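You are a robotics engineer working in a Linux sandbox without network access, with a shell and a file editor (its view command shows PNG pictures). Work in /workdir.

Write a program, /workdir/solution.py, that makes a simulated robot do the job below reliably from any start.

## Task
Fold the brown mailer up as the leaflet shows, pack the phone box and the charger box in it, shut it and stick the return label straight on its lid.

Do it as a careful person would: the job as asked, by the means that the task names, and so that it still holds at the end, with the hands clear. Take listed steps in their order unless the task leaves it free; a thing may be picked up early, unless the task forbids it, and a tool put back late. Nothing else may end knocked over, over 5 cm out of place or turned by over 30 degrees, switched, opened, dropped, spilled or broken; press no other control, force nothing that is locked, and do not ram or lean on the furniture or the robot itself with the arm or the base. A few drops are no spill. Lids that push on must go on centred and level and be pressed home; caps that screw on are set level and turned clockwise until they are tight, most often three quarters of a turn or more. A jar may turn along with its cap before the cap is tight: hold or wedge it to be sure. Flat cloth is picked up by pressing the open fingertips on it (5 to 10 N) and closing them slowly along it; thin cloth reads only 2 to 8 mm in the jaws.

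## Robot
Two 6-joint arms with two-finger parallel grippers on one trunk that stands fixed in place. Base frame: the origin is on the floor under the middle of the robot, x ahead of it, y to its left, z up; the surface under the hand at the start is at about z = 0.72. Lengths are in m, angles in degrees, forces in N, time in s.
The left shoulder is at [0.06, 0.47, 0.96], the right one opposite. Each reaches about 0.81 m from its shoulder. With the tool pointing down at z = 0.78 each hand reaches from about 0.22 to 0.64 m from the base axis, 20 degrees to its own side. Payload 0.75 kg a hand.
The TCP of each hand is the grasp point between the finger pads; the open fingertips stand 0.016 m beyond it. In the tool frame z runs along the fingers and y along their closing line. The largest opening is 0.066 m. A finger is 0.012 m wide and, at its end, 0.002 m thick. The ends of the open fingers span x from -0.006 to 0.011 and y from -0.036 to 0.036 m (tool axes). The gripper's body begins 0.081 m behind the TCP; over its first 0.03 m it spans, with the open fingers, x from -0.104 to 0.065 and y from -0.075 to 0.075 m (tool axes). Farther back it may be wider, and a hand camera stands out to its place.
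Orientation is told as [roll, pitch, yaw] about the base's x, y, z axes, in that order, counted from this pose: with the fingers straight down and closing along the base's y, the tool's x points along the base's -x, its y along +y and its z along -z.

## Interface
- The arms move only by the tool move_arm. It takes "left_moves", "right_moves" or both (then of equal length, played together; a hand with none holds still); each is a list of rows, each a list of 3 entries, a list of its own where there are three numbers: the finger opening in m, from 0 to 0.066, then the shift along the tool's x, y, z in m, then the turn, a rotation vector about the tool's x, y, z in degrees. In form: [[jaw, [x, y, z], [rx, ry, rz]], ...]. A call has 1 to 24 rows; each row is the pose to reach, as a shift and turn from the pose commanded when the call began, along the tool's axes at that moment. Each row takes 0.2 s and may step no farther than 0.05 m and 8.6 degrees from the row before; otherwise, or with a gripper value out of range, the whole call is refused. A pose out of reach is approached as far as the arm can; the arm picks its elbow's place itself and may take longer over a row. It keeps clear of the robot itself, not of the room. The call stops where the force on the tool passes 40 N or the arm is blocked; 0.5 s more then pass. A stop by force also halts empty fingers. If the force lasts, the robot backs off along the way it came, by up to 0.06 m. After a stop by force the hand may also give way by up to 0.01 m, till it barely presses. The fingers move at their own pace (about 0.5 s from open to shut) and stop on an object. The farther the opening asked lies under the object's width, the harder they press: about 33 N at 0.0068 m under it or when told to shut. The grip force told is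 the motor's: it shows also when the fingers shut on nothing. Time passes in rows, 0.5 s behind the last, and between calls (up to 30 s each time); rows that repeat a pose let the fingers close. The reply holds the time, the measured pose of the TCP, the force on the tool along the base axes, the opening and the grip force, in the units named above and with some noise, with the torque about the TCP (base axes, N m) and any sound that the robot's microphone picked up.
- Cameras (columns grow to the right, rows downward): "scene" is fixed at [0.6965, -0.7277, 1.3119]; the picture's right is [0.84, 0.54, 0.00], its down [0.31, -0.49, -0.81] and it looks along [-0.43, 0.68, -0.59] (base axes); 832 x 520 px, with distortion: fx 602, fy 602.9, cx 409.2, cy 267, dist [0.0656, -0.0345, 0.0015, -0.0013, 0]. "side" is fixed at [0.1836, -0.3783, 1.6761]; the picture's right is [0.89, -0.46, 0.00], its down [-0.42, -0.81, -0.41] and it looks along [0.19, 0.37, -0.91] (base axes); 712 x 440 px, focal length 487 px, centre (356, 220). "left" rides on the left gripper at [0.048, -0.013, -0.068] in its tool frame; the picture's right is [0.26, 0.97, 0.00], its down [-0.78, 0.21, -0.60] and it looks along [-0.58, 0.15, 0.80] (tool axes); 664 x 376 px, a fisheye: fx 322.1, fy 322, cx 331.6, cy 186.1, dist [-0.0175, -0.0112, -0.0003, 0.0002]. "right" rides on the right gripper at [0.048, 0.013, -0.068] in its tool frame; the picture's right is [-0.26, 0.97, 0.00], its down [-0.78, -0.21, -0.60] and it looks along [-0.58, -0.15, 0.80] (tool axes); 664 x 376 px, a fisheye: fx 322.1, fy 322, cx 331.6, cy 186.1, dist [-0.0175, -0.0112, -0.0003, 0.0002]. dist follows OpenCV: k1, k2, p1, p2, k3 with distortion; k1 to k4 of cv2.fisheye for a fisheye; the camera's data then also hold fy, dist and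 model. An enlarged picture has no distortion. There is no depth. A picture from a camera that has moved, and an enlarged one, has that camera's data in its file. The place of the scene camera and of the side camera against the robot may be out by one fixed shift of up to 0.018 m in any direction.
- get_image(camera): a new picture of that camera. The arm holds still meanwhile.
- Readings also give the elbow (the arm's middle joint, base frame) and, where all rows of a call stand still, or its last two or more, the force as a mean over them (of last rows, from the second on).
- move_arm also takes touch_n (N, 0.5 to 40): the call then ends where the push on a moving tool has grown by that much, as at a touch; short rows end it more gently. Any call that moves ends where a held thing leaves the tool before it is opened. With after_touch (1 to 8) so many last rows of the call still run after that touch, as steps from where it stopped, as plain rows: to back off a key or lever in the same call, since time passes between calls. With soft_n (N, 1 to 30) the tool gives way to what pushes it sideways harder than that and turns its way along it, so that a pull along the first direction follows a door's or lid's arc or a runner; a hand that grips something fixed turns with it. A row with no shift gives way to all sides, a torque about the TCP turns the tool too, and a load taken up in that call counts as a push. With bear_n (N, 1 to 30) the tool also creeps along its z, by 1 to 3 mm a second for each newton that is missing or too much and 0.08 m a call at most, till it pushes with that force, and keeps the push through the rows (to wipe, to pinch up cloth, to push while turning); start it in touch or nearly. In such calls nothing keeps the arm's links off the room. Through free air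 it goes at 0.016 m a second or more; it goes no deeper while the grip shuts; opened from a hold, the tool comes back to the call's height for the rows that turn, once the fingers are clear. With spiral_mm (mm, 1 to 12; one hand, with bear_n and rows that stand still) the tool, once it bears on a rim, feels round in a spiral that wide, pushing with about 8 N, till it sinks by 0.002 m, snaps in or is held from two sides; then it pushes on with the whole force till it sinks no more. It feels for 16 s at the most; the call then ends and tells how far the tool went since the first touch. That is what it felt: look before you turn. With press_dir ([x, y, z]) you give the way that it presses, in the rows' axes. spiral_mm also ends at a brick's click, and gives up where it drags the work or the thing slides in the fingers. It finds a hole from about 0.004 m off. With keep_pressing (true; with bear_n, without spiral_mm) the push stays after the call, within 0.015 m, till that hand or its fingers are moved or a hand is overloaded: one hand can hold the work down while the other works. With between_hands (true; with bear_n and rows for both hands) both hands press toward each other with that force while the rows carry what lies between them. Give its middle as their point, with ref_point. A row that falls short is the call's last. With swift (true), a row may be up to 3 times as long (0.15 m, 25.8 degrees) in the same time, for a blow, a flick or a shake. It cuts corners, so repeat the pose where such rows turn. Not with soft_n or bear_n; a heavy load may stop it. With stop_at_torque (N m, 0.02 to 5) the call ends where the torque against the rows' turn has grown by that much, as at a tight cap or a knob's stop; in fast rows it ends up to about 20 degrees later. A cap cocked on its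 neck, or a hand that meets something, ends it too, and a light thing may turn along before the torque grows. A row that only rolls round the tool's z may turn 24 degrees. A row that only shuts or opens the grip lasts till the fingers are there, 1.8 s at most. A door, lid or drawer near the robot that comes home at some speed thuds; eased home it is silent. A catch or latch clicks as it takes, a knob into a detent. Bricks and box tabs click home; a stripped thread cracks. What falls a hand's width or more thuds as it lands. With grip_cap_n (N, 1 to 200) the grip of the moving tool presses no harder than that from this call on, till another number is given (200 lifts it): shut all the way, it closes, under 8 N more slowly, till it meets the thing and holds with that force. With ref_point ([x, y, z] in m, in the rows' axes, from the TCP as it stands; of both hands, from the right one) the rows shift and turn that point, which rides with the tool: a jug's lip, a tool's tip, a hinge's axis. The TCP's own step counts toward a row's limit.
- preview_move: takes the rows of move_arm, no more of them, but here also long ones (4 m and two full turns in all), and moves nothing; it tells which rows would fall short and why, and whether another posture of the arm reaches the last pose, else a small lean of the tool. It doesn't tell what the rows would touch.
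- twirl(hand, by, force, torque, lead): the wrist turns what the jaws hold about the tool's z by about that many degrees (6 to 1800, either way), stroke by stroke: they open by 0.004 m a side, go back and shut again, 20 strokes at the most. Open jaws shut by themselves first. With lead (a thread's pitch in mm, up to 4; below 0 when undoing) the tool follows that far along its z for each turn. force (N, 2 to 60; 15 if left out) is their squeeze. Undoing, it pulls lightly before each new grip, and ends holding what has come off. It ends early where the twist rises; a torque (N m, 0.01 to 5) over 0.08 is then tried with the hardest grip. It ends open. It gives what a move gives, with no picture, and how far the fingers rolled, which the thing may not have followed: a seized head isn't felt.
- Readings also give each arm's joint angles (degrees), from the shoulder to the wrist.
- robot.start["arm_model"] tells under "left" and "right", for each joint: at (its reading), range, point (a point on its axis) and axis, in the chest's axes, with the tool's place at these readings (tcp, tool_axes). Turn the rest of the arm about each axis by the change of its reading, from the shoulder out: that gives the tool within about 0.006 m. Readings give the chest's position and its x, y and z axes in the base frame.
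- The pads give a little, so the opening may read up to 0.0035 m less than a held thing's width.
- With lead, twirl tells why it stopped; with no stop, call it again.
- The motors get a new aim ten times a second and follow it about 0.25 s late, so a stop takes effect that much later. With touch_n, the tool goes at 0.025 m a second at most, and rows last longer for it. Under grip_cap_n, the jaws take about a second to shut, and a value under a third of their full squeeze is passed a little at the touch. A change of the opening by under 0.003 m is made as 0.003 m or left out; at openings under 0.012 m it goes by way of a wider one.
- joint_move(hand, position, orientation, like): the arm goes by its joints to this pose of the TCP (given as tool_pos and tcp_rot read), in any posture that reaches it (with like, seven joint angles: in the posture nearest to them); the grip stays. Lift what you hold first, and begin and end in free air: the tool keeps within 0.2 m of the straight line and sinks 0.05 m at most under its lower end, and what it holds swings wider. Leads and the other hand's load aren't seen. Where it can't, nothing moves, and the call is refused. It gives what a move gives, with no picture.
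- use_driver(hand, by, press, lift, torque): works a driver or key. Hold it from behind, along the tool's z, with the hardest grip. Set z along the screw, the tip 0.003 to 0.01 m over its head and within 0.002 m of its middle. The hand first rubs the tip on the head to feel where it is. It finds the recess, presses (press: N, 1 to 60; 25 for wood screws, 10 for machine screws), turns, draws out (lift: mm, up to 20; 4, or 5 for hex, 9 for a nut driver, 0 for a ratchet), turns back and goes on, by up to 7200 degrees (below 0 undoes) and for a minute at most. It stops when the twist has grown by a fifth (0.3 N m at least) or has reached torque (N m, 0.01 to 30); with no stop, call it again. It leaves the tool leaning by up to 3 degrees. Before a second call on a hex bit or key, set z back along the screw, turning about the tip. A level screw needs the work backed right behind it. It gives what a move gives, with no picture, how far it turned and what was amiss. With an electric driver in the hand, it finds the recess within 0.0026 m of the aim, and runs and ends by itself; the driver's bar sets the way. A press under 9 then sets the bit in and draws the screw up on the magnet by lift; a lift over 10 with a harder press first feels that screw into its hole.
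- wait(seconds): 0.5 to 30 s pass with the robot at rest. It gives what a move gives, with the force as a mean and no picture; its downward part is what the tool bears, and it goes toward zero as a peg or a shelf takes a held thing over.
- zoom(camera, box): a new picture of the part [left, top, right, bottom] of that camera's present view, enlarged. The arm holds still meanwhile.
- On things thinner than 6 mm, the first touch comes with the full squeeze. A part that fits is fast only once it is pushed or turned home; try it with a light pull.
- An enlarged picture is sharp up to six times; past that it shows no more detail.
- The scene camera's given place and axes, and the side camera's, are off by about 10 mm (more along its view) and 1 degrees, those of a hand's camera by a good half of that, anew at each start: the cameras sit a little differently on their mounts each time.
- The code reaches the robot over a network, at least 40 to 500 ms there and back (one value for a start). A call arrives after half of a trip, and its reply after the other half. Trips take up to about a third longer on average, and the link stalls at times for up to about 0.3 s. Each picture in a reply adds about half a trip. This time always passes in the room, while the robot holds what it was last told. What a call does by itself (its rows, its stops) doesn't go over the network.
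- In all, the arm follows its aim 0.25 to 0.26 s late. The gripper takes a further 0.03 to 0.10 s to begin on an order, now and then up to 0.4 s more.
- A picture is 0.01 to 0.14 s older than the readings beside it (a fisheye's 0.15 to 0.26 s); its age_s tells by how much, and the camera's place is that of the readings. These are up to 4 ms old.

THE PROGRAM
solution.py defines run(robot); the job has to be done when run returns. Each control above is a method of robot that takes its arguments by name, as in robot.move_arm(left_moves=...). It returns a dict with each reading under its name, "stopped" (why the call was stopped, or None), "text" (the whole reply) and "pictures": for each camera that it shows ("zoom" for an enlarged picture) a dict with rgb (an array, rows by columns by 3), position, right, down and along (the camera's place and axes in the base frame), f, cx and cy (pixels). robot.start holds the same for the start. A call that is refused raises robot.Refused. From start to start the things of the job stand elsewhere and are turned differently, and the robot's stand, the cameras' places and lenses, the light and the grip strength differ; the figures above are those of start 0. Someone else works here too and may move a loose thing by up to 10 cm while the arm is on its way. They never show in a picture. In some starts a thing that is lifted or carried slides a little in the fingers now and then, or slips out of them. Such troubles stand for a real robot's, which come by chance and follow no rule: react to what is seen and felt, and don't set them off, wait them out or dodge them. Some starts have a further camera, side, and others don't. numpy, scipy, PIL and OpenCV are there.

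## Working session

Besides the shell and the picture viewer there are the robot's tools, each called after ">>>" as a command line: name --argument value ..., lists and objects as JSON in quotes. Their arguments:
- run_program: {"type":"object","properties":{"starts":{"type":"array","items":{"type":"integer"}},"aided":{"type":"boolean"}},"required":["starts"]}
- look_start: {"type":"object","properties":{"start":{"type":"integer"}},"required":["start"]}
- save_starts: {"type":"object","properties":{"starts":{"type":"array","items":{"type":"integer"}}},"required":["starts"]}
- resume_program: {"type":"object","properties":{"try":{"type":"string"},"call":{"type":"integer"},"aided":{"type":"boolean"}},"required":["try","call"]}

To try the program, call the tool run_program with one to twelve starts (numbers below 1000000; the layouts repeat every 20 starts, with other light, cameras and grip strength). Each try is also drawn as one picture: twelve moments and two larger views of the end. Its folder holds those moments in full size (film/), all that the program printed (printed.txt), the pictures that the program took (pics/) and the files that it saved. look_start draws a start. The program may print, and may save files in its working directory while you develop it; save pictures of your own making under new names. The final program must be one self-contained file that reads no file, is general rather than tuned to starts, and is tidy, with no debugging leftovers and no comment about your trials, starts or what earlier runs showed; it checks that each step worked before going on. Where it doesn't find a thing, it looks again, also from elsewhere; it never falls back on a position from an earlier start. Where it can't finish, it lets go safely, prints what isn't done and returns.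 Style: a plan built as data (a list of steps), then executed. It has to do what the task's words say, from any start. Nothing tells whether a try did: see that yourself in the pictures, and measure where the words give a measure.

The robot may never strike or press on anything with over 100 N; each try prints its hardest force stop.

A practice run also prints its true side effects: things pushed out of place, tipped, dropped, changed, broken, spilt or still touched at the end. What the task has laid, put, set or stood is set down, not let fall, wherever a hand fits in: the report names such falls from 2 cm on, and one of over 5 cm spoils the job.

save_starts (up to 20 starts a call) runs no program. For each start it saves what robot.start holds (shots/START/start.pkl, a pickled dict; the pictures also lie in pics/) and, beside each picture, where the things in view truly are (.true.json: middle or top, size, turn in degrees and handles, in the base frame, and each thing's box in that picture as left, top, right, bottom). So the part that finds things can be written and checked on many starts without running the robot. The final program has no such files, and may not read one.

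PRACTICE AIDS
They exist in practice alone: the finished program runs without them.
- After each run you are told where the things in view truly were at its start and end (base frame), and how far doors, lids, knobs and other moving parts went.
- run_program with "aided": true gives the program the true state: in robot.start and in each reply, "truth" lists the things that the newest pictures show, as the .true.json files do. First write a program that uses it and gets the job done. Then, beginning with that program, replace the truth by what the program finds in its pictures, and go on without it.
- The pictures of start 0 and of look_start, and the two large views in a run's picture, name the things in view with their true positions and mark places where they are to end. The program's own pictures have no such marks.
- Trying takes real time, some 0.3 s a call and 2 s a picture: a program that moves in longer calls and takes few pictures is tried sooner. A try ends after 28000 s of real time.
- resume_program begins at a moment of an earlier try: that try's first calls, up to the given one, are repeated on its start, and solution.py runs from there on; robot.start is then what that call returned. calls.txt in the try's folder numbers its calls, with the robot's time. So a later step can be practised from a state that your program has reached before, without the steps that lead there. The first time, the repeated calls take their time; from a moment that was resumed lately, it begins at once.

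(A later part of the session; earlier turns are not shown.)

>>> run_program --starts '[18,17,1,13,10,3]' --aided true

```text
start 18: the program ran to its end; ended at 862 s after 527 calls; force stops 0; side effects: none; picture: runs/084_start18/film.png
truly, at the start (base frame, m): brown mailer middle [0.306, -0.139, 0.721], turned -88.0 degrees; phone box middle [0.481, 0.152, 0.729], turned 87.0 degrees; brown mailer inside top [0.31, -0.139, 0.723], turned -88.0 degrees; charger box middle [0.335, 0.189, 0.729], turned -64.0 degrees; return label middle [0.397, -0.373, 0.795], turned -86.0 degrees; label feeder middle [0.44, -0.37, 0.757], turned -86.0 degrees; brown mailer right back ear middle [0.395, -0.256, 0.721], turned to 0.0 degrees (shut 90.0, open 0.0); brown mailer right wall top middle [0.311, -0.3, 0.721], turned to 0.0 degrees (shut 90.0, open 0.0); brown mailer right outer wall middle [0.31, -0.267, 0.721], turned to -0.0 degrees (shut 90.0, open 0.0); brown mailer right inner wall middle [0.312, -0.332, 0.721], turned to 0.0 degrees (shut 90.0, open 0.0); brown mailer left inner wall middle [0.3, 0.054, 0.721], turned to 0.0 degrees (shut 90.0, open 0.0); brown mailer left wall top middle [0.301, 0.021, 0.721], turned to 0.0 degrees (shut 90.0, open 0.0); brown mailer right lid wing middle [0.481, -0.243, 0.721], turned to 0.0 degrees (shut 90.0, open 0.0); brown mailer left outer wall middle [0.302, -0.011, 0.721], turned to -0.0 degrees (shut 90.0, open 0.0); brown mailer left back ear middle [0.387, -0.017, 0.721], turned to 0.0 degrees (shut 90.0, open 0.0); brown mailer right front ear middle [0.225, -0.262, 0.721], turned to -0.0 degrees (shut 90.0, open 0.0)
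truly, at the end (base frame, m): brown mailer middle [0.348, 0.013, 0.721], turned -88.0 degrees; phone box middle [0.481, 0.152, 0.729], turned 87.0 degrees; brown mailer inside top [0.352, 0.013, 0.723], turned -88.0 degrees; charger box middle [0.237, 0.191, 0.729], turned -63.0 degrees; return label middle [0.397, -0.373, 0.795], turned -86.0 degrees; brown mailer left lid wing middle [0.415, 0.125, 0.835], turned to 1.2 degrees (shut 90.0, open 0.0); brown mailer left wall top middle [0.342, 0.149, 0.771], turned to 35.4 degrees (shut 90.0, open 0.0); brown mailer right lid wing middle [0.424, -0.093, 0.835], turned to 0.3 degrees (shut 90.0, open 0.0); brown mailer left inner wall middle [0.343, 0.122, 0.787], turned to 68.4 degrees (shut 90.0, open 0.0); brown mailer right inner wall middle [0.355, -0.179, 0.728], turned to 11.3 degrees (shut 90.0, open 0.0); brown mailer right wall top middle [0.354, -0.148, 0.722], turned to -0.0 degrees (shut 90.0, open 0.0); brown mailer left outer wall middle [0.343, 0.13, 0.745], turned to 51.2 degrees (shut 90.0, open 0.0); label feeder middle [0.44, -0.37, 0.757], turned -86.0 degrees; brown mailer left back ear middle [0.379, 0.113, 0.753], turned to 81.3 degrees (shut 90.0, open 0.0); brown mailer left front ear middle [0.31, 0.108, 0.751], turned to 87.8 degrees (shut 90.0, open 0.0); brown mailer right back ear middle [0.387, -0.085, 0.753], turned to 78.1 degrees (shut 90.0, open 0.0)
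truly, parts that move: brown mailer right back ear turns from 90 (shut) to 0 (open) degrees: 0 at the start, -27.6 to 151.5 on the way, 78.1 at the end; brown mailer right wall top turns from 90 (shut) to 0 (open) degrees: 0 at the start, -0.1 to 5.5 on the way, -0 at the end; brown mailer right outer wall turns from 90 (shut) to 0 (open) degrees: -0 at the start, -0.2 to 1 on the way, 0.4 at the end; brown mailer right inner wall turns from 90 (shut) to 0 (open) degrees: 0 at the start, 0 to 33.2 on the way, 11.3 at the end; brown mailer left inner wall turns from 90 (shut) to 0 (open) degrees: 0 at the start, 0 to 119.2 on the way, 68.4 at the end; brown mailer left wall top turns from 90 (shut) to 0 (open) degrees: 0 at the start, -0.7 to 65.3 on the way, 35.4 at the end; brown mailer right lid wing turns from 90 (shut) to 0 (open) degrees: 0 at the start, 0 to 0.4 on the way, 0.3 at the end; brown mailer left outer wall turns from 90 (shut) to 0 (open) degrees: -0 at the start, -3.8 to 90.5 on the way, 51.2 at the end
While trying to raise the front wall: an arm is kept from its way
While trying to roll the left side over: the inner wall has not stayed down
ERROR TypeError('slice indices must be integers or None or have an __index__ method') [('run', 2171), ('carry_out', 2028), ('roll_side', 1853), ('side_stroke', 1169)]
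real 509

start 17: the program ran to its end; ended at 1466 s after 958 calls; force stops 0; side effects: pa label is still touched; picture: runs/084_start17/film.png
truly, at the start (base frame, m): brown mailer middle [0.313, -0.054, 0.721], turned -59.0 degrees; phone box middle [0.5, 0.194, 0.729], turned -15.0 degrees; brown mailer inside top [0.317, -0.052, 0.723], turned -59.0 degrees; charger box middle [0.374, 0.24, 0.729], turned 17.0 degrees; return label middle [0.381, -0.337, 0.795], turned -67.0 degrees; brown mailer right outer wall middle [0.379, -0.164, 0.722], turned to 0.0 degrees (shut 90.0, open 0.0); brown mailer right wall top middle [0.395, -0.192, 0.722], turned to -0.0 degrees (shut 90.0, open 0.0); brown mailer right inner wall middle [0.412, -0.22, 0.722], turned to -0.0 degrees (shut 90.0, open 0.0); label feeder middle [0.42, -0.32, 0.757], turned -67.0 degrees; brown mailer right front ear middle [0.302, -0.2, 0.721], turned to -0.0 degrees (shut 90.0, open 0.0); brown mailer right back ear middle [0.447, -0.114, 0.722], turned to 0.0 degrees (shut 90.0, open 0.0); brown mailer front wall middle [0.24, -0.097, 0.721], turned to -0.0 degrees (shut 90.0, open 0.0); brown mailer back wall middle [0.387, -0.01, 0.721], turned to -0.0 degrees (shut 90.0, open 0.0); brown mailer left back ear middle [0.325, 0.093, 0.722], turned to 0.0 degrees (shut 90.0, open 0.0); brown mailer right lid wing middle [0.516, -0.06, 0.721], turned to 0.0 degrees (shut 90.0, open 0.0); brown mailer left lid wing middle [0.405, 0.127, 0.722], turned to 0.0 degrees (shut 90.0, open 0.0)
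truly, at the end (base frame, m): brown mailer middle [0.393, -0.005, 0.722], turned -81.0 degrees; phone box middle [0.403, -0.004, 0.732], turned -81.0 degrees; brown mailer inside top [0.397, -0.004, 0.723], turned -81.0 degrees; charger box middle [0.387, -0.006, 0.75], turned -81.0 degrees; return label middle [0.466, -0.241, 0.86], turned 98.0 degrees; label feeder middle [0.42, -0.32, 0.757], turned -67.0 degrees; brown mailer left wall top middle [0.378, 0.089, 0.78], turned to 91.8 degrees (shut 90.0, open 0.0); brown mailer right wall top middle [0.408, -0.099, 0.78], turned to 95.0 degrees (shut 90.0, open 0.0); brown mailer left outer wall middle [0.378, 0.093, 0.751], turned to 89.5 degrees (shut 90.0, open 0.0); brown mailer left lid wing middle [0.38, 0.082, 0.757], turned to 88.9 degrees (shut 90.0, open 0.0); brown mailer left inner wall middle [0.379, 0.086, 0.751], turned to 87.5 degrees (shut 90.0, open 0.0); brown mailer left front ear middle [0.347, 0.084, 0.75], turned to 89.5 degrees (shut 90.0, open 0.0); brown mailer left back ear middle [0.409, 0.094, 0.749], turned to 89.5 degrees (shut 90.0, open 0.0); brown mailer right outer wall middle [0.408, -0.102, 0.751], turned to 89.5 degrees (shut 90.0, open 0.0); brown mailer right lid wing middle [0.407, -0.091, 0.757], turned to 88.9 degrees (shut 90.0, open 0.0); brown mailer right inner wall middle [0.407, -0.095, 0.751], turned to 84.3 degrees (shut 90.0, open 0.0)
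truly, parts that move: brown mailer right outer wall turns from 90 (shut) to 0 (open) degrees: 0 at the start, -6.3 to 90.4 on the way, 89.5 at the end; brown mailer right wall top turns from 90 (shut) to 0 (open) degrees: -0 at the start, -2.1 to 99.7 on the way, 95 at the end; brown mailer right inner wall turns from 90 (shut) to 0 (open) degrees: -0 at the start, -1.6 to 108.7 on the way, 84.3 at the end; brown mailer right front ear turns from 90 (shut) to 0 (open) degrees: -0 at the start, -27.9 to 164.6 on the way, 89.5 at the end; brown mailer right back ear turns from 90 (shut) to 0 (open) degrees: 0 at the start, -23.4 to 155.1 on the way, 89.5 at the end; brown mailer front wall turns from 90 (shut) to 0 (open) degrees: -0 at the start, -0 to 146.6 on the way, 89.5 at the end; brown mailer back wall turns from 90 (shut) to 0 (open) degrees: -0 at the start, -0.1 to 146.1 on the way, 91 at the end; brown mailer left back ear turns from 90 (shut) to 0 (open) degrees: 0 at the start, -29.5 to 158.9 on the way, 89.5 at the end
While trying to raise the front wall: an arm is kept from its way
While trying to stick the label on: the right arm finds no way to a pose
While trying to stick the label on: the label is not to be seen
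While trying to stick the label on: the label is not to be seen
FAILED stick the label on
real 900

start 1: the program ran to its end; ended at 696 s after 405 calls; force stops 1, the hardest at 42 N; side effects: none; picture: runs/084_start1/film.png
truly, at the start (base frame, m): brown mailer middle [0.282, -0.057, 0.721], turned -65.0 degrees; phone box middle [0.543, 0.197, 0.729], turned -96.0 degrees; brown mailer inside top [0.286, -0.055, 0.723], turned -65.0 degrees; charger box middle [0.353, 0.224, 0.729], turned -21.0 degrees; return label middle [0.373, -0.357, 0.795], turned -66.0 degrees; label feeder middle [0.412, -0.34, 0.757], turned -66.0 degrees; brown mailer right inner wall middle [0.363, -0.233, 0.721], turned to 0.0 degrees (shut 90.0, open 0.0); brown mailer right wall top middle [0.349, -0.203, 0.721], turned to 0.0 degrees (shut 90.0, open 0.0); brown mailer right back ear middle [0.409, -0.131, 0.721], turned to 0.0 degrees (shut 90.0, open 0.0); brown mailer right outer wall middle [0.336, -0.173, 0.721], turned to -0.0 degrees (shut 90.0, open 0.0); brown mailer left back ear middle [0.309, 0.087, 0.721], turned to 0.0 degrees (shut 90.0, open 0.0); brown mailer left lid wing middle [0.392, 0.113, 0.721], turned to 0.0 degrees (shut 90.0, open 0.0); brown mailer right lid wing middle [0.483, -0.084, 0.721], turned to 0.0 degrees (shut 90.0, open 0.0); brown mailer left outer wall middle [0.228, 0.059, 0.721], turned to -0.0 degrees (shut 90.0, open 0.0); brown mailer left wall top middle [0.215, 0.089, 0.721], turned to 0.0 degrees (shut 90.0, open 0.0); brown mailer left inner wall middle [0.201, 0.118, 0.721], turned to 0.0 degrees (shut 90.0, open 0.0)
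truly, at the end (base frame, m): brown mailer middle [0.398, 0.045, 0.721], turned -81.0 degrees; phone box middle [0.543, 0.197, 0.729], turned -96.0 degrees; brown mailer inside top [0.402, 0.046, 0.723], turned -81.0 degrees; charger box middle [0.255, 0.233, 0.729], turned -21.0 degrees; return label middle [0.373, -0.357, 0.795], turned -66.0 degrees; brown mailer left inner wall middle [0.379, 0.163, 0.8], turned to 11.8 degrees (shut 90.0, open 0.0); brown mailer right lid wing middle [0.491, -0.05, 0.834], turned to 0.9 degrees (shut 90.0, open 0.0); brown mailer left wall top middle [0.377, 0.177, 0.771], turned to 54.7 degrees (shut 90.0, open 0.0); brown mailer left lid wing middle [0.458, 0.164, 0.834], turned to -1.2 degrees (shut 90.0, open 0.0); brown mailer right inner wall middle [0.427, -0.145, 0.729], turned to 14.1 degrees (shut 90.0, open 0.0); brown mailer right wall top middle [0.423, -0.114, 0.722], turned to 0.2 degrees (shut 90.0, open 0.0); label feeder middle [0.412, -0.34, 0.757], turned -66.0 degrees; brown mailer left outer wall middle [0.38, 0.16, 0.745], turned to 51.6 degrees (shut 90.0, open 0.0); brown mailer right back ear middle [0.45, -0.047, 0.754], turned to 79.7 degrees (shut 90.0, open 0.0); brown mailer left front ear middle [0.35, 0.133, 0.752], turned to 90.3 degrees (shut 90.0, open 0.0); brown mailer left back ear middle [0.42, 0.144, 0.754], turned to 90.3 degrees (shut 90.0, open 0.0)
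truly, parts that move: brown mailer right inner wall turns from 90 (shut) to 0 (open) degrees: 0 at the start, -1.7 to 36.4 on the way, 14.1 at the end; brown mailer right wall top turns from 90 (shut) to 0 (open) degrees: 0 at the start, -2.2 to 1.4 on the way, 0.2 at the end; brown mailer right back ear turns from 90 (shut) to 0 (open) degrees: 0 at the start, -21.9 to 151.6 on the way, 79.7 at the end; brown mailer right outer wall turns from 90 (shut) to 0 (open) degrees: -0 at the start, -7.8 to 4.2 on the way, 0 at the end; brown mailer left back ear turns from 90 (shut) to 0 (open) degrees: 0 at the start, -30 to 172 on the way, 90.3 at the end; brown mailer left lid wing turns from 90 (shut) to 0 (open) degrees: 0 at the start, -1.5 to 0.3 on the way, -1.2 at the end; brown mailer right lid wing turns from 90 (shut) to 0 (open) degrees: 0 at the start, 0 to 1 on the way, 0.9 at the end; brown mailer left outer wall turns from 90 (shut) to 0 (open) degrees: -0 at the start, -0.2 to 91.1 on the way, 51.6 at the end
While trying to roll the left side over: stopped in row 4 (left hand): the force on the tool passed its limit at 42 N (the readings are from after the stop); the commanded pose is now the measured one
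ERROR TypeError('slice indices must be integers or None or have an __index__ method') [('run', 2171), ('carry_out', 2028), ('roll_side', 1853), ('side_stroke', 1169)]
real 419

start 13: the program ran to its end; ended at 1024 s after 519 calls; force stops 1, the hardest at 40 N; side effects: none; picture: runs/084_start13/film.png
truly, at the start (base frame, m): brown mailer middle [0.252, 0.106, 0.721], turned -96.0 degrees; phone box middle [0.562, 0.277, 0.729], turned 36.0 degrees; brown mailer inside top [0.256, 0.106, 0.723], turned -96.0 degrees; charger box middle [0.413, 0.336, 0.729], turned -155.0 degrees; return label middle [0.358, -0.243, 0.795], turned -94.0 degrees; brown mailer right outer wall middle [0.239, -0.021, 0.721], turned to -0.0 degrees (shut 90.0, open 0.0); brown mailer right back ear middle [0.324, -0.021, 0.721], turned to 0.0 degrees (shut 90.0, open 0.0); brown mailer right wall top middle [0.236, -0.054, 0.721], turned to 0.0 degrees (shut 90.0, open 0.0); brown mailer right inner wall middle [0.233, -0.086, 0.721], turned to 0.0 degrees (shut 90.0, open 0.0); brown mailer back wall middle [0.337, 0.098, 0.721], turned to -0.0 degrees (shut 90.0, open 0.0); brown mailer right front ear middle [0.156, -0.005, 0.721], turned to -0.0 degrees (shut 90.0, open 0.0); brown mailer right lid wing middle [0.412, -0.018, 0.721], turned to 0.0 degrees (shut 90.0, open 0.0); brown mailer front wall middle [0.166, 0.115, 0.721], turned to 0.0 degrees (shut 90.0, open 0.0); brown mailer lid middle [0.421, 0.09, 0.721], turned to -0.0 degrees (shut 90.0, open 0.0); brown mailer left back ear middle [0.347, 0.218, 0.721], turned to 0.0 degrees (shut 90.0, open 0.0); brown mailer left outer wall middle [0.264, 0.234, 0.721], turned to -0.0 degrees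 (shut 90.0, open 0.0)
truly, at the end (base frame, m): brown mailer middle [0.411, 0.159, 0.721], turned -57.0 degrees; phone box middle [0.562, 0.277, 0.729], turned 36.0 degrees; brown mailer inside top [0.414, 0.162, 0.723], turned -57.0 degrees; charger box middle [0.407, 0.365, 0.729], turned 164.0 degrees; return label middle [0.365, -0.272, 0.795], turned -96.0 degrees; brown mailer left lid wing middle [0.399, 0.281, 0.836], turned to 0.1 degrees (shut 90.0, open 0.0); brown mailer right inner wall middle [0.488, 0.042, 0.803], turned to 13.7 degrees (shut 90.0, open 0.0); brown mailer right wall top middle [0.486, 0.045, 0.771], turned to 18.9 degrees (shut 90.0, open 0.0); brown mailer left wall top middle [0.359, 0.239, 0.781], turned to 90.0 degrees (shut 90.0, open 0.0); brown mailer left back ear middle [0.386, 0.256, 0.75], turned to 89.5 degrees (shut 90.0, open 0.0); brown mailer right lid wing middle [0.518, 0.099, 0.836], turned to 0.5 degrees (shut 90.0, open 0.0); brown mailer left outer wall middle [0.357, 0.242, 0.751], turned to 89.5 degrees (shut 90.0, open 0.0); brown mailer right front ear middle [0.436, 0.064, 0.75], turned to 93.1 degrees (shut 90.0, open 0.0); brown mailer left inner wall middle [0.361, 0.236, 0.752], turned to 89.3 degrees (shut 90.0, open 0.0); brown mailer right outer wall middle [0.475, 0.062, 0.745], turned to 51.2 degrees (shut 90.0, open 0.0); brown mailer tuck flap middle [0.458, 0.19, 0.916], turned to -1.0 degrees (shut 90.0, open 0.0)
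truly, parts that move: brown mailer right outer wall turns from 90 (shut) to 0 (open) degrees: -0 at the start, -1.8 to 90.5 on the way, 51.2 at the end; brown mailer right back ear turns from 90 (shut) to 0 (open) degrees: 0 at the start, -15.3 to 153.5 on the way, 87.2 at the end; brown mailer right wall top turns from 90 (shut) to 0 (open) degrees: 0 at the start, -0.1 to 42.6 on the way, 18.9 at the end; brown mailer right inner wall turns from 90 (shut) to 0 (open) degrees: 0 at the start, 0 to 32 on the way, 13.7 at the end; brown mailer back wall turns from 90 (shut) to 0 (open) degrees: -0 at the start, -0.1 to 89.4 on the way, 89.4 at the end; brown mailer right front ear turns from 90 (shut) to 0 (open) degrees: -0 at the start, -25.2 to 165.1 on the way, 93.1 at the end; brown mailer right lid wing turns from 90 (shut) to 0 (open) degrees: 0 at the start, 0 to 0.7 on the way, 0.5 at the end; brown mailer front wall turns from 90 (shut) to 0 (open) degrees: 0 at the start, 0 to 145.4 on the way, 89.7 at the end
While trying to roll the right side over: stopped in row 8 (right hand): the force on the tool passed its limit at 40 N (the readings are from after the stop); the commanded pose is now the measured o
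ERROR TypeError('slice indices must be integers or None or have an __index__ method') [('run', 2171), ('carry_out', 2028), ('roll_side', 1853), ('side_stroke', 1169)]
real 614

start 10: the program ran to its end; ended at 1447 s after 885 calls; force stops 0; side effects: none; picture: runs/084_start10/film.png
truly, at the start (base frame, m): brown mailer middle [0.289, 0.064, 0.721], turned -117.0 degrees; phone box middle [0.588, 0.257, 0.729], turned 97.0 degrees; brown mailer inside top [0.293, 0.062, 0.723], turned -117.0 degrees; charger box middle [0.586, 0.107, 0.729], turned 72.0 degrees; return label middle [0.439, -0.277, 0.795], turned -108.0 degrees; brown mailer right lid wing middle [0.393, -0.11, 0.721], turned to 0.0 degrees (shut 90.0, open 0.0); brown mailer right back ear middle [0.311, -0.082, 0.721], turned to 0.0 degrees (shut 90.0, open 0.0); brown mailer lid middle [0.441, -0.013, 0.721], turned to -0.0 degrees (shut 90.0, open 0.0); label feeder middle [0.48, -0.29, 0.757], turned -108.0 degrees; brown mailer tuck flap middle [0.514, -0.049, 0.721], turned to -0.0 degrees (shut 90.0, open 0.0); brown mailer back wall middle [0.366, 0.025, 0.721], turned to -0.0 degrees (shut 90.0, open 0.0); brown mailer right outer wall middle [0.232, -0.051, 0.721], turned to -0.0 degrees (shut 90.0, open 0.0); brown mailer right wall top middle [0.217, -0.08, 0.721], turned to 0.0 degrees (shut 90.0, open 0.0); brown mailer left outer wall middle [0.346, 0.178, 0.721], turned to -0.0 degrees (shut 90.0, open 0.0); brown mailer right inner wall middle [0.202, -0.109, 0.721], turned to 0.0 degrees (shut 90.0, open 0.0); brown mailer left wall top middle [0.361, 0.207, 0.721], turned to 0.0 degrees (shut 90.0, open 0.0)
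truly, at the end (base frame, m): brown mailer middle [0.387, 0.0, 0.721], turned -92.0 degrees; phone box middle [0.397, -0.001, 0.732], turned 89.0 degrees; brown mailer inside top [0.391, 0.0, 0.723], turned -92.0 degrees; charger box middle [0.381, 0.002, 0.75], turned 88.0 degrees; return label middle [0.387, -0.021, 0.78], turned -92.0 degrees; label feeder middle [0.48, -0.29, 0.757], turned -108.0 degrees; brown mailer left wall top middle [0.391, 0.095, 0.78], turned to 92.2 degrees (shut 90.0, open 0.0); brown mailer right wall top middle [0.383, -0.095, 0.78], turned to 90.6 degrees (shut 90.0, open 0.0); brown mailer left outer wall middle [0.391, 0.099, 0.751], turned to 89.5 degrees (shut 90.0, open 0.0); brown mailer right outer wall middle [0.383, -0.098, 0.751], turned to 89.5 degrees (shut 90.0, open 0.0); brown mailer left lid wing middle [0.391, 0.087, 0.757], turned to 88.9 degrees (shut 90.0, open 0.0); brown mailer right lid wing middle [0.384, -0.087, 0.756], turned to 88.4 degrees (shut 90.0, open 0.0); brown mailer left inner wall middle [0.391, 0.091, 0.751], turned to 87.1 degrees (shut 90.0, open 0.0); brown mailer right inner wall middle [0.384, -0.092, 0.751], turned to 89.3 degrees (shut 90.0, open 0.0); brown mailer left front ear middle [0.359, 0.096, 0.75], turned to 89.5 degrees (shut 90.0, open 0.0); brown mailer left back ear middle [0.422, 0.094, 0.749], turned to 89.5 degrees (shut 90.0, open 0.0)
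truly, parts that move: brown mailer right lid wing turns from 90 (shut) to 0 (open) degrees: 0 at the start, -0.7 to 94.9 on the way, 88.4 at the end; brown mailer right back ear turns from 90 (shut) to 0 (open) degrees: 0 at the start, -19 to 151.2 on the way, 89.5 at the end; brown mailer lid turns from 90 (shut) to 0 (open) degrees: -0 at the start, -5.4 to 91.3 on the way, 91.3 at the end; brown mailer tuck flap turns from 90 (shut) to 0 (open) degrees: -0 at the start, -1.6 to 122.6 on the way, 88.3 at the end; brown mailer back wall turns from 90 (shut) to 0 (open) degrees: -0 at the start, -0.1 to 144.4 on the way, 91.1 at the end; brown mailer right outer wall turns from 90 (shut) to 0 (open) degrees: -0 at the start, -3.3 to 90.4 on the way, 89.5 at the end; brown mailer right wall top turns from 90 (shut) to 0 (open) degrees: 0 at the start, -0.3 to 99.3 on the way, 90.6 at the end; brown mailer left outer wall turns from 90 (shut) to 0 (open) degrees: -0 at the start, -0.2 to 90.5 on the way, 89.5 at the end
While trying to roll the left side over: the inner wall has not stayed down
DONE @ 884
real 842

start 3: the program ran to its end; ended at 816 s after 433 calls; force stops 0; side effects: none; picture: runs/084_start3/film.png
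truly, at the start (base frame, m): brown mailer middle [0.291, 0.025, 0.721], turned -67.0 degrees; phone box middle [0.612, 0.268, 0.729], turned 71.0 degrees; brown mailer inside top [0.295, 0.027, 0.723], turned -67.0 degrees; charger box middle [0.291, 0.282, 0.729], turned -110.0 degrees; return label middle [0.421, -0.241, 0.795], turned -73.0 degrees; brown mailer right outer wall middle [0.341, -0.092, 0.721], turned to -0.0 degrees (shut 90.0, open 0.0); brown mailer right wall top middle [0.354, -0.123, 0.721], turned to 0.0 degrees (shut 90.0, open 0.0); brown mailer right inner wall middle [0.367, -0.152, 0.721], turned to 0.0 degrees (shut 90.0, open 0.0); brown mailer right front ear middle [0.26, -0.118, 0.721], turned to -0.0 degrees (shut 90.0, open 0.0); brown mailer left lid wing middle [0.406, 0.192, 0.721], turned to 0.0 degrees (shut 90.0, open 0.0); brown mailer right back ear middle [0.416, -0.052, 0.721], turned to 0.0 degrees (shut 90.0, open 0.0); label feeder middle [0.462, -0.228, 0.757], turned -73.0 degrees; brown mailer left back ear middle [0.322, 0.169, 0.721], turned to 0.0 degrees (shut 90.0, open 0.0); brown mailer tuck flap middle [0.522, 0.124, 0.721], turned to -0.0 degrees (shut 90.0, open 0.0); brown mailer front wall middle [0.212, -0.008, 0.721], turned to 0.0 degrees (shut 90.0, open 0.0); brown mailer lid middle [0.448, 0.092, 0.721], turned to -0.0 degrees (shut 90.0, open 0.0)
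truly, at the end (base frame, m): brown mailer middle [0.358, 0.036, 0.721], turned -98.0 degrees; phone box middle [0.612, 0.268, 0.729], turned 71.0 degrees; brown mailer inside top [0.362, 0.036, 0.723], turned -98.0 degrees; charger box middle [0.239, 0.299, 0.729], turned -110.0 degrees; return label middle [0.421, -0.241, 0.795], turned -73.0 degrees; brown mailer left wall top middle [0.375, 0.171, 0.771], turned to 36.7 degrees (shut 90.0, open 0.0); brown mailer left lid wing middle [0.443, 0.135, 0.835], turned to 0.2 degrees (shut 90.0, open 0.0); brown mailer right lid wing middle [0.414, -0.081, 0.835], turned to 0.8 degrees (shut 90.0, open 0.0); brown mailer left inner wall middle [0.372, 0.145, 0.787], turned to 66.6 degrees (shut 90.0, open 0.0); brown mailer right inner wall middle [0.333, -0.154, 0.728], turned to 11.0 degrees (shut 90.0, open 0.0); brown mailer left outer wall middle [0.373, 0.152, 0.745], turned to 51.1 degrees (shut 90.0, open 0.0); label feeder middle [0.462, -0.228, 0.757], turned -73.0 degrees; brown mailer right wall top middle [0.337, -0.123, 0.722], turned to 0.2 degrees (shut 90.0, open 0.0); brown mailer left back ear middle [0.406, 0.129, 0.753], turned to 81.8 degrees (shut 90.0, open 0.0); brown mailer left front ear middle [0.337, 0.135, 0.751], turned to 89.5 degrees (shut 90.0, open 0.0); brown mailer right back ear middle [0.38, -0.067, 0.753], turned to 80.2 degrees (shut 90.0, open 0.0)
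truly, parts that move: brown mailer right outer wall turns from 90 (shut) to 0 (open) degrees: -0 at the start, -2.7 to 1.3 on the way, 0.4 at the end; brown mailer right wall top turns from 90 (shut) to 0 (open) degrees: 0 at the start, -0.1 to 7.8 on the way, 0.2 at the end; brown mailer right inner wall turns from 90 (shut) to 0 (open) degrees: 0 at the start, 0 to 31.4 on the way, 11 at the end; brown mailer right front ear turns from 90 (shut) to 0 (open) degrees: -0 at the start, -23 to 165.9 on the way, 89.5 at the end; brown mailer left lid wing turns from 90 (shut) to 0 (open) degrees: 0 at the start, 0 to 0.2 on the way, 0.2 at the end; brown mailer right back ear turns from 90 (shut) to 0 (open) degrees: 0 at the start, -17.4 to 152 on the way, 80.2 at the end; brown mailer left back ear turns from 90 (shut) to 0 (open) degrees: 0 at the start, -27.5 to 152.9 on the way, 81.8 at the end; brown mailer tuck flap turns from 90 (shut) to 0 (open) degrees: -0 at the start, -0 to -0 on the way, 0 at the end
While trying to roll the left side over: the inner wall has not stayed down
ERROR TypeError('slice indices must be integers or None or have an __index__ method') [('run', 2171), ('carry_out', 2028), ('roll_side', 1853), ('side_stroke', 1169)]
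real 476
```

>>> resume_program --try "081_start2" --call 441 --aided true

```text
start 2: the program ran to its end; ended at 801 s after 40 calls; force stops 0; side effects: none; picture: runs/085_start2/film.png
truly, at the start (base frame, m): brown mailer middle [0.263, -0.011, 0.721], turned -106.0 degrees; phone box middle [0.521, 0.186, 0.729], turned -61.0 degrees; brown mailer inside top [0.267, -0.012, 0.723], turned -106.0 degrees; charger box middle [0.412, 0.263, 0.729], turned -58.0 degrees; return label middle [0.425, -0.266, 0.795], turned -121.0 degrees; brown mailer left inner wall middle [0.316, 0.174, 0.721], turned to 0.0 degrees (shut 90.0, open 0.0); brown mailer left wall top middle [0.307, 0.143, 0.721], turned to 0.0 degrees (shut 90.0, open 0.0); brown mailer left outer wall middle [0.298, 0.112, 0.721], turned to -0.0 degrees (shut 90.0, open 0.0); brown mailer left back ear middle [0.377, 0.081, 0.721], turned to 0.0 degrees (shut 90.0, open 0.0); brown mailer right back ear middle [0.311, -0.15, 0.721], turned to 0.0 degrees (shut 90.0, open 0.0); brown mailer right lid wing middle [0.397, -0.163, 0.721], turned to 0.0 degrees (shut 90.0, open 0.0); brown mailer back wall middle [0.346, -0.035, 0.721], turned to -0.0 degrees (shut 90.0, open 0.0); brown mailer left front ear middle [0.214, 0.127, 0.721], turned to -0.0 degrees (shut 90.0, open 0.0); brown mailer right outer wall middle [0.227, -0.134, 0.721], turned to -0.0 degrees (shut 90.0, open 0.0); brown mailer lid middle [0.427, -0.058, 0.721], turned to -0.0 degrees (shut 90.0, open 0.0); brown mailer left lid wing middle [0.457, 0.046, 0.721], turned to 0.0 degrees (shut 90.0, open 0.0)
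truly, at the end (base frame, m): brown mailer middle [0.334, -0.043, 0.721], turned -96.0 degrees; phone box middle [0.521, 0.186, 0.729], turned -61.0 degrees; brown mailer inside top [0.338, -0.044, 0.723], turned -96.0 degrees; charger box middle [0.412, 0.263, 0.729], turned -58.0 degrees; return label middle [0.425, -0.266, 0.795], turned -121.0 degrees; brown mailer left inner wall middle [0.351, 0.113, 0.789], turned to 17.1 degrees (shut 90.0, open 0.0); brown mailer right lid wing middle [0.389, -0.159, 0.836], turned to -0.7 degrees (shut 90.0, open 0.0); brown mailer left lid wing middle [0.414, 0.057, 0.836], turned to -1.1 degrees (shut 90.0, open 0.0); brown mailer left wall top middle [0.35, 0.104, 0.759], turned to 22.8 degrees (shut 90.0, open 0.0); brown mailer right inner wall middle [0.312, -0.235, 0.726], turned to 9.5 degrees (shut 90.0, open 0.0); brown mailer right wall top middle [0.316, -0.203, 0.722], turned to -0.2 degrees (shut 90.0, open 0.0); brown mailer left outer wall middle [0.347, 0.079, 0.739], turned to 35.2 degrees (shut 90.0, open 0.0); label feeder middle [0.462, -0.288, 0.757], turned -121.0 degrees; brown mailer right back ear middle [0.357, -0.146, 0.752], turned to 80.0 degrees (shut 90.0, open 0.0); brown mailer right front ear middle [0.287, -0.139, 0.752], turned to 76.8 degrees (shut 90.0, open 0.0); brown mailer right outer wall middle [0.319, -0.17, 0.722], turned to 0.1 degrees (shut 90.0, open 0.0)
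truly, parts that move: brown mailer left inner wall turns from 90 (shut) to 0 (open) degrees: 0 at the start, 0 to 28.3 on the way, 17.1 at the end; brown mailer left wall top turns from 90 (shut) to 0 (open) degrees: 0 at the start, -0.6 to 48.1 on the way, 22.8 at the end; brown mailer left outer wall turns from 90 (shut) to 0 (open) degrees: -0 at the start, -0 to 91 on the way, 35.2 at the end; brown mailer left back ear turns from 90 (shut) to 0 (open) degrees: 0 at the start, 0 to 98.9 on the way, 91.8 at the end; brown mailer right back ear turns from 90 (shut) to 0 (open) degrees: 0 at the start, 0 to 80.1 on the way, 80 at the end; brown mailer right lid wing turns from 90 (shut) to 0 (open) degrees: 0 at the start, -0.7 to 0 on the way, -0.7 at the end; brown mailer back wall turns from 90 (shut) to 0 (open) degrees: -0 at the start, -0 to 85.1 on the way, 84.6 at the end; brown mailer left front ear turns from 90 (shut) to 0 (open) degrees: -0 at the start, -0 to 96.3 on the way, 87.8 at the end
While trying to roll the left side over: test
ERROR TypeError('slice indices must be integers or None or have an __index__ method') [('run', 2171), ('carry_out', 2028), ('roll_side', 1853), ('side_stroke', 1169)]
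real 45
```

```bash
cd /workdir/runs; for s in 18 3 1; do echo "== $s"; cut -c1-170 084_start$s/trace.txt; done
```

```text
== 18
0 find the mailer @1
  blank [ 0.314 -0.148  0.   ] 0.81
  misses [0.2 0.7 2.5 0.6 0.5 0.6 0.3 0.2 0.2 0.3 0.7 0.4 0.9 0.4 0.4]
  misses [0.2 0.7 2.5 0.6 0.5 0.6 0.3 0.1 0.1 0.3 0.8 0.3 0.9 0.3 0.4]
    seen charger [0.333 0.195] -63.0
    seen phone [0.48  0.152] 88.0
  82s #18  | moved [0 0] 0 
1 find the boxes and the label @61
    seen label [ 0.4   -0.371] 4.0
2 raise the front wall @69
  plan 54 opt0 [ 0.325 -0.08 ] -8 tow=0 gap 22 margin 5 lee 6 things 4
  131s #22  | moved [ -4 -13] 4 
  plan 77 opt0 [ 0.325 -0.08 ] -8 tow=0 gap 22 margin 5 lee 6 things 4
  plan 70 opt0 [ 0.33 -0.06] -4 tow=0 gap 22 margin 4 lee 9 things 3
  plan 70 opt0 [ 0.325 -0.08 ] -12 tow=0 gap 22 margin 6 lee 7 things 3
  177s #24  | moved [-2 -9] 3 
  plan 73 opt0 [ 0.322 -0.088] -5 tow=None gap 33 margin -1 lee 3 things 4
  plan 73 opt0 [ 0.322 -0.088] -5 tow=None gap 36 margin -1 lee 3 things 3
  plan 73 opt0 [ 0.322 -0.088] -5 tow=None gap 33 margin -1 lee 3 things 3
   ! 192 left hand out of reach: row 6 (row 6: the arm would meet the robot's body; short by 0.003 m and 4.0 degrees)
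   ! 192 left hand out of reach: row 1 (row 1: the arm would meet the robot's body; short by 0.007 m and 5.0 degrees)
   ! 193 left hand out of reach: row 1 (row 1: the arm would meet the robot's body; short by 0.007 m and 5.0 degrees)
   ! 194 left hand out of reach: row 1 (row 1: the arm would meet the robot's body; short by 0.006 m and 5.0 degrees)
   ! 195 left hand out of reach: row 1 (row 1: the arm would meet the robot's body; short by 0.007 m and 5.0 degrees)
   ! 196 left hand out of reach: row 1 (row 1: the arm would meet the robot's body; short by 0.007 m and 5.0 degrees)
   ! 196 left hand out of reach: row 1 (row 1: the arm would meet the robot's body; short by 0.007 m and 5.0 degrees)
   ! 197 left hand out of reach: row 1 (row 1: the arm would meet the robot's body; short by 0.007 m and 5.0 degrees)
   ! 198 left hand out of reach: row 1 (row 1: the arm would meet the robot's body; short by 0.007 m and 5.0 degrees)
   ! 199 left hand out of reach: row 1 (row 1: the arm would meet the robot's body; short by 0.007 m and 5.0 degrees)
   ! 200 left hand out of reach: row 1 (row 1: the arm would meet the robot's body; short by 0.007 m and 5.0 degrees)
   ! 200 left hand out of reach: row 1 (row 1: the arm would meet the robot's body; short by 0.006 m and 5.0 degrees)
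While trying to raise the front wall: an arm is kept from its way
    at [('raise_wall', 1824), ('work', 1748), ('perform', 442)] call 150 t 200 #26
  210s #28 front_earL=9 | moved [ 4 -6] 1 
  plan 52 opt0 [ 0.325 -0.08 ] -8 tow=0 gap 22 margin 5 lee 6 things 4
  253s #30  | moved [  2 -12] 3 
  plan 55 opt0 [ 0.325 -0.092] -5 tow=None gap 32 margin 2 lee 1 things 4
  276s #32 front_earL=19 | moved [ 2 -4] 1 
  359s #34 front=88 front_earL=0 front_earR=-16 | moved [-3  1] 0 
3 raise the back wall @237
  plan 456 opt3 [ 0.32 -0.05] -8 tow=0 gap -12 margin 2 lee 16 things 4
  plan 96 opt2 [ 0.32 -0.03] -8 tow=0 gap 4 margin 2 lee 13 things 3
    slide charger [0.333 0.195] [-0.1 -0. ]
    seen charger [0.233 0.188] -64.0
    slid, off by [ 2. -5.]
  397s #38  | moved [0 0] 0 
  plan 96 opt2 [ 0.32 -0.03] -8 tow=0 gap 4 margin 2 lee 13 things 4
  425s #40  | moved [0 0] 0 
  plan 68 opt2 [ 0.32 -0.03] -8 tow=None gap 4 margin 2 lee 13 things 4
  451s #42 back_earR=13 | moved [2 2] 0 
  541s #44 back=86 back_earL=-9 back_earR=-4 | moved [-4 -5] 0 
4 loosen the left side @328
  plan 12 opt0 [ 0.318 -0.032] -9 tow=None gap 42 margin 15 lee 18 things 4
  569s #46 innerL=9 | moved [ 3 -3] 1 
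5 loosen the right side @349
  plan 26 opt0 [ 0.35 -0.04] 0 tow=0 gap 23 margin 35 lee 25 things 4
  594s #48  | moved [1 1] 0 
  plan 0 opt0 [ 0.351 -0.039] 0 tow=None gap 24 margin 35 lee 25 things 4
  615s #50 innerR=15 | moved [1 1] 0 
6 fold the right ears in @383
  plan 35 opt0 [0.37 0.01] 12 tow=0 gap 22 margin 40 lee 12 things 4
  642s #52 back=82 | moved [0 2] 0 
  plan 8 opt0 [0.37  0.012] 12 tow=None gap 22 margin 40 lee 12 things 4
  698s #54 front_earR=90 back_earR=81 | moved [1 1] 2 
7 fold the left ears in @433
  plan 37 opt0 [0.345 0.01 ] 4 tow=0 gap 18 margin 6 lee 11 things 4
  723s #56  | moved [1 2] 0 
  plan 16 opt0 [0.346 0.012] 4 tow=None gap 15 margin 7 lee 11 things 4
   ! 763 left hand out of reach: row 1 (row 1: the arm would meet the robot's body; short by 0.005 m and 0.0 degrees)
   ! 764 left hand out of reach: row 1 (row 1: the arm would meet the robot's body; short by 0.004 m and 0.0 degrees)
  784s #58 back=86 front_earL=89 back_earL=83 | moved [ 2 -1] -1 
8 roll the left side over @487
  plan 3 opt0 [0.348 0.011] 3 tow=None gap 28 margin 20 lee 11 things 4
  855s #60 front_earL=84 outerL=54 topL=16 innerL=86 | moved [-1  3] 0  topL!35 innerL!68
While trying to roll the left side over: the inner wall has not stayed down
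    at [('roll_side', 1858)] call 519 t 855 #62
  862s #64  | moved [0 0] 0  topL!35 innerL!68
ERROR TypeError('slice indices must be integers or None or have an __index__ method') [('run', 2171), ('carry_out', 2028), ('roll_side', 1853), ('side_stroke', 1169)]
settles [1.9 1.9 0.9]
real 509
== 3
0 find the mailer @1
  blank [0.31  0.028 0.367] 0.73
  misses [0.7 0.8 0.4 0.9 0.1 0.5 1.  0.6 0.8 0.3 0.7 0.5 0.1 0.4 0.5 0.4]
  misses [0.5 0.3 0.3 0.4 0.1 0.7 0.6 0.5 0.6 0.3 0.4 0.6 0.2 0.3 0.3 0.4]
    seen charger [0.287 0.279] -111.0
  92s #18  | moved [0 0] 0 
1 find the boxes and the label @61
    seen phone [0.608 0.263] 71.0
    seen label [ 0.416 -0.241] 17.0
2 raise the front wall @77
  plan 81 opt0 [0.325 0.02 ] -12 tow=2 gap 12 margin 6 lee 16 things 4
  plan 32 opt0 [0.33 0.04] -4 tow=2 gap 28 margin 4 lee 20 things 3
    slide charger [0.287 0.279] [-0.06  0.02]
    seen charger [0.228 0.299] 69.0
    slid, off by [ 9. -3.]
  152s #26  | moved [0 0] 0 
  plan 32 opt0 [0.33 0.04] -4 tow=2 gap 28 margin 4 lee 20 things 4
  200s #28  | moved [-4 -6] 2 
  plan 15 opt0 [0.326 0.034] -2 tow=None gap 22 margin 1 lee 21 things 4
  228s #30 front_earL=14 | moved [ 2 -2] 1 
  320s #32 front=86 front_earL=0 front_earR=-7 | moved [-1 -3] 0 
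3 raise the back wall @180
  plan 29 opt0 [0.325 0.05 ] -8 tow=0 gap 26 margin 6 lee 10 things 4
  349s #34  | moved [-1  3] 0 
  plan 3 opt0 [0.324 0.054] -8 tow=None gap 28 margin 7 lee 11 things 4
  374s #36 back_earL=17 | moved [ 2 -4] 1 
  463s #38 back=85 back_earL=-1 back_earR=-7 | moved [-6  3] 1 
4 loosen the left side @241
  plan 5 opt0 [0.32  0.053] -6 tow=None gap 49 margin 13 lee 21 things 4
  488s #40 innerL=10 | moved [ 1 -1] 0 
5 loosen the right side @257
  plan 41 opt0 [0.34 0.06] -4 tow=0 gap 22 margin 10 lee 12 things 4
  517s #42  | moved [0 3] 1 
  plan 15 opt0 [0.341 0.063] -3 tow=None gap 24 margin 12 lee 11 things 4
  541s #44 innerR=12 | moved [1 3] -1 
6 fold the right ears in @291
  plan 73 opt0 [0.38 0.16] 8 tow=0 gap 22 margin 46 lee 3 things 4
  plan 73 opt0 [0.38 0.16] 8 tow=0 gap 22 margin 46 lee 3 things 3
  plan 73 opt0 [0.38 0.16] 8 tow=0 gap 22 margin 46 lee 3 things 3
  571s #46 back=81 | moved [-1  0] 0 m0.6
  plan 52 opt0 [0.38 0.16] 8 tow=None gap 18 margin 46 lee 3 things 4
    settle 599s [3.5] [2.7]
  637s #48 back=85 front_earR=90 back_earR=83 | moved [3 0] 1 
7 fold the left ears in @343
  plan 33 opt0 [0.35 0.03] -8 tow=0 gap 22 margin 24 lee 8 things 4
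  669s #50  | moved [0 0] 1 
  plan 11 opt0 [0.351 0.03 ] -7 tow=None gap 18 margin 25 lee 8 things 4
  729s #52 front_earL=92 back_earL=83 | moved [1 1] 0 
8 roll the left side over @391
  plan 11 opt0 [0.352 0.031] -8 tow=None gap 18 margin 25 lee 8 things 4
  807s #54 front_earL=84 outerL=54 topL=13 innerL=90 | moved [0 3] 0  topL!37 innerL!67
While trying to roll the left side over: the inner wall has not stayed down
    at [('roll_side', 1858)] call 425 t 807 #56
  815s #58  | moved [0 0] 0  topL!37 innerL!67
ERROR TypeError('slice indices must be integers or None or have an __index__ method') [('run', 2171), ('carry_out', 2028), ('roll_side', 1853), ('side_stroke', 1169)]
settles [1.4 1.9 0.9]
real 476
== 1
0 find the mailer @1
  blank [ 0.282 -0.048  0.419] 0.69
  misses [0.5 0.4 0.6 0.5 0.2 0.3 0.4 0.3 0.4 0.3 0.4 0.8 0.3 0.4 0.3 0.3]
  misses [0.4 0.4 0.7 0.5 0.2 0.4 0.4 0.3 0.4 0.3 0.4 0.8 0.3 0.4 0.3 0.2]
    seen charger [0.355 0.218] -22.0
    seen phone [0.544 0.197] -97.0
  79s #18  | moved [ 0 -1] 0 
1 find the boxes and the label @61
    seen label [ 0.369 -0.361] 23.0
2 raise the front wall @72
  plan 43 opt0 [ 0.325 -0.04 ] -12 tow=0 gap 22 margin 6 lee 12 things 4
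  137s #23  | moved [-1 -6] 3 
  plan 20 opt0 [ 0.323 -0.045] -9 tow=None gap 22 margin 4 lee 13 things 4
  159s #25 front_earL=16 | moved [ 1 -2] 1 
  239s #27 front=86 front_earL=-1 front_earR=-8 | moved [1 2] -1 
3 raise the back wall @146
  plan 379 opt0 [ 0.32 -0.01] -8 tow=0 gap -8 margin 5 lee -0 things 4
  plan 47 opt0 [0.325 0.02 ] -12 tow=0 gap 18 margin 6 lee 6 things 3
    slide charger [0.354 0.226] [-0.1   0.01]
    seen charger [0.256 0.227] -22.0
    slid, off by [  4. -10.]
  274s #31  | moved [0 1] 0 
  plan 47 opt0 [0.325 0.02 ] -12 tow=0 gap 18 margin 6 lee 6 things 4
  297s #33  | moved [-2  0] -1 
  plan 22 opt0 [0.324 0.021] -13 tow=None gap 18 margin 5 lee 6 things 4
  321s #35 back_earL=17 | moved [ 3 -4] 1 
   ! 344 row 5 (left hand): the held thing left the tool
  410s #37 back=87 back_earL=-3 back_earR=-11 | moved [1 5] -1 
4 loosen the left side @229
  plan 6 opt0 [0.328 0.021] -12 tow=None gap 40 margin 31 lee 23 things 4
  433s #39 innerL=9 | moved [ 1 -1] 1 
5 loosen the right side @246
  plan 30 opt0 [ 0.34 -0.02] -4 tow=0 gap 22 margin 10 lee 24 things 4
  458s #41 back=82 | moved [1 2] 0 
  plan 4 opt0 [ 0.341 -0.018] -4 tow=None gap 26 margin 11 lee 24 things 4
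  484s #43 innerR=16 | moved [3 3] -1 
6 fold the right ears in @283
  plan 40 opt0 [0.39 0.04] 8 tow=0 gap 22 margin 33 lee 14 things 4
  510s #45  | moved [1 0] 0 
  plan 12 opt0 [0.391 0.041] 8 tow=None gap 22 margin 32 lee 14 things 4
  566s #47 back=86 front_earR=90 back_earR=80 | moved [2 0] 1 
7 fold the left ears in @332
  plan 8 opt0 [0.393 0.041] 9 tow=None gap 32 margin 34 lee 7 things 4
  629s #49 front_earL=92 back_earL=92 | moved [2 0] -1 
8 roll the left side over @370
  plan 9 opt0 [0.395 0.041] 9 tow=None gap 38 margin 39 lee 6 things 4
   ! 676 row 4 (left hand):  at 42 N 
While trying to roll the left side over: stopped in row 4 (left hand): the force on the tool passed its limit at 42 N (the readings are from after the stop); the commande
    at [('roll_side', 1855), ('work', 1748), ('perform', 442)] call 391 t 678 #51
  696s #53 back=80 front_earL=88 outerL=53 topL=74 innerL=-10 | moved [ 1 -1] 0  innerL!12 topL!55
ERROR TypeError('slice indices must be integers or None or have an __index__ method') [('run', 2171), ('carry_out', 2028), ('roll_side', 1853), ('side_stroke', 1169)]
settles [1.4 1.6 0.7]
real 419
```

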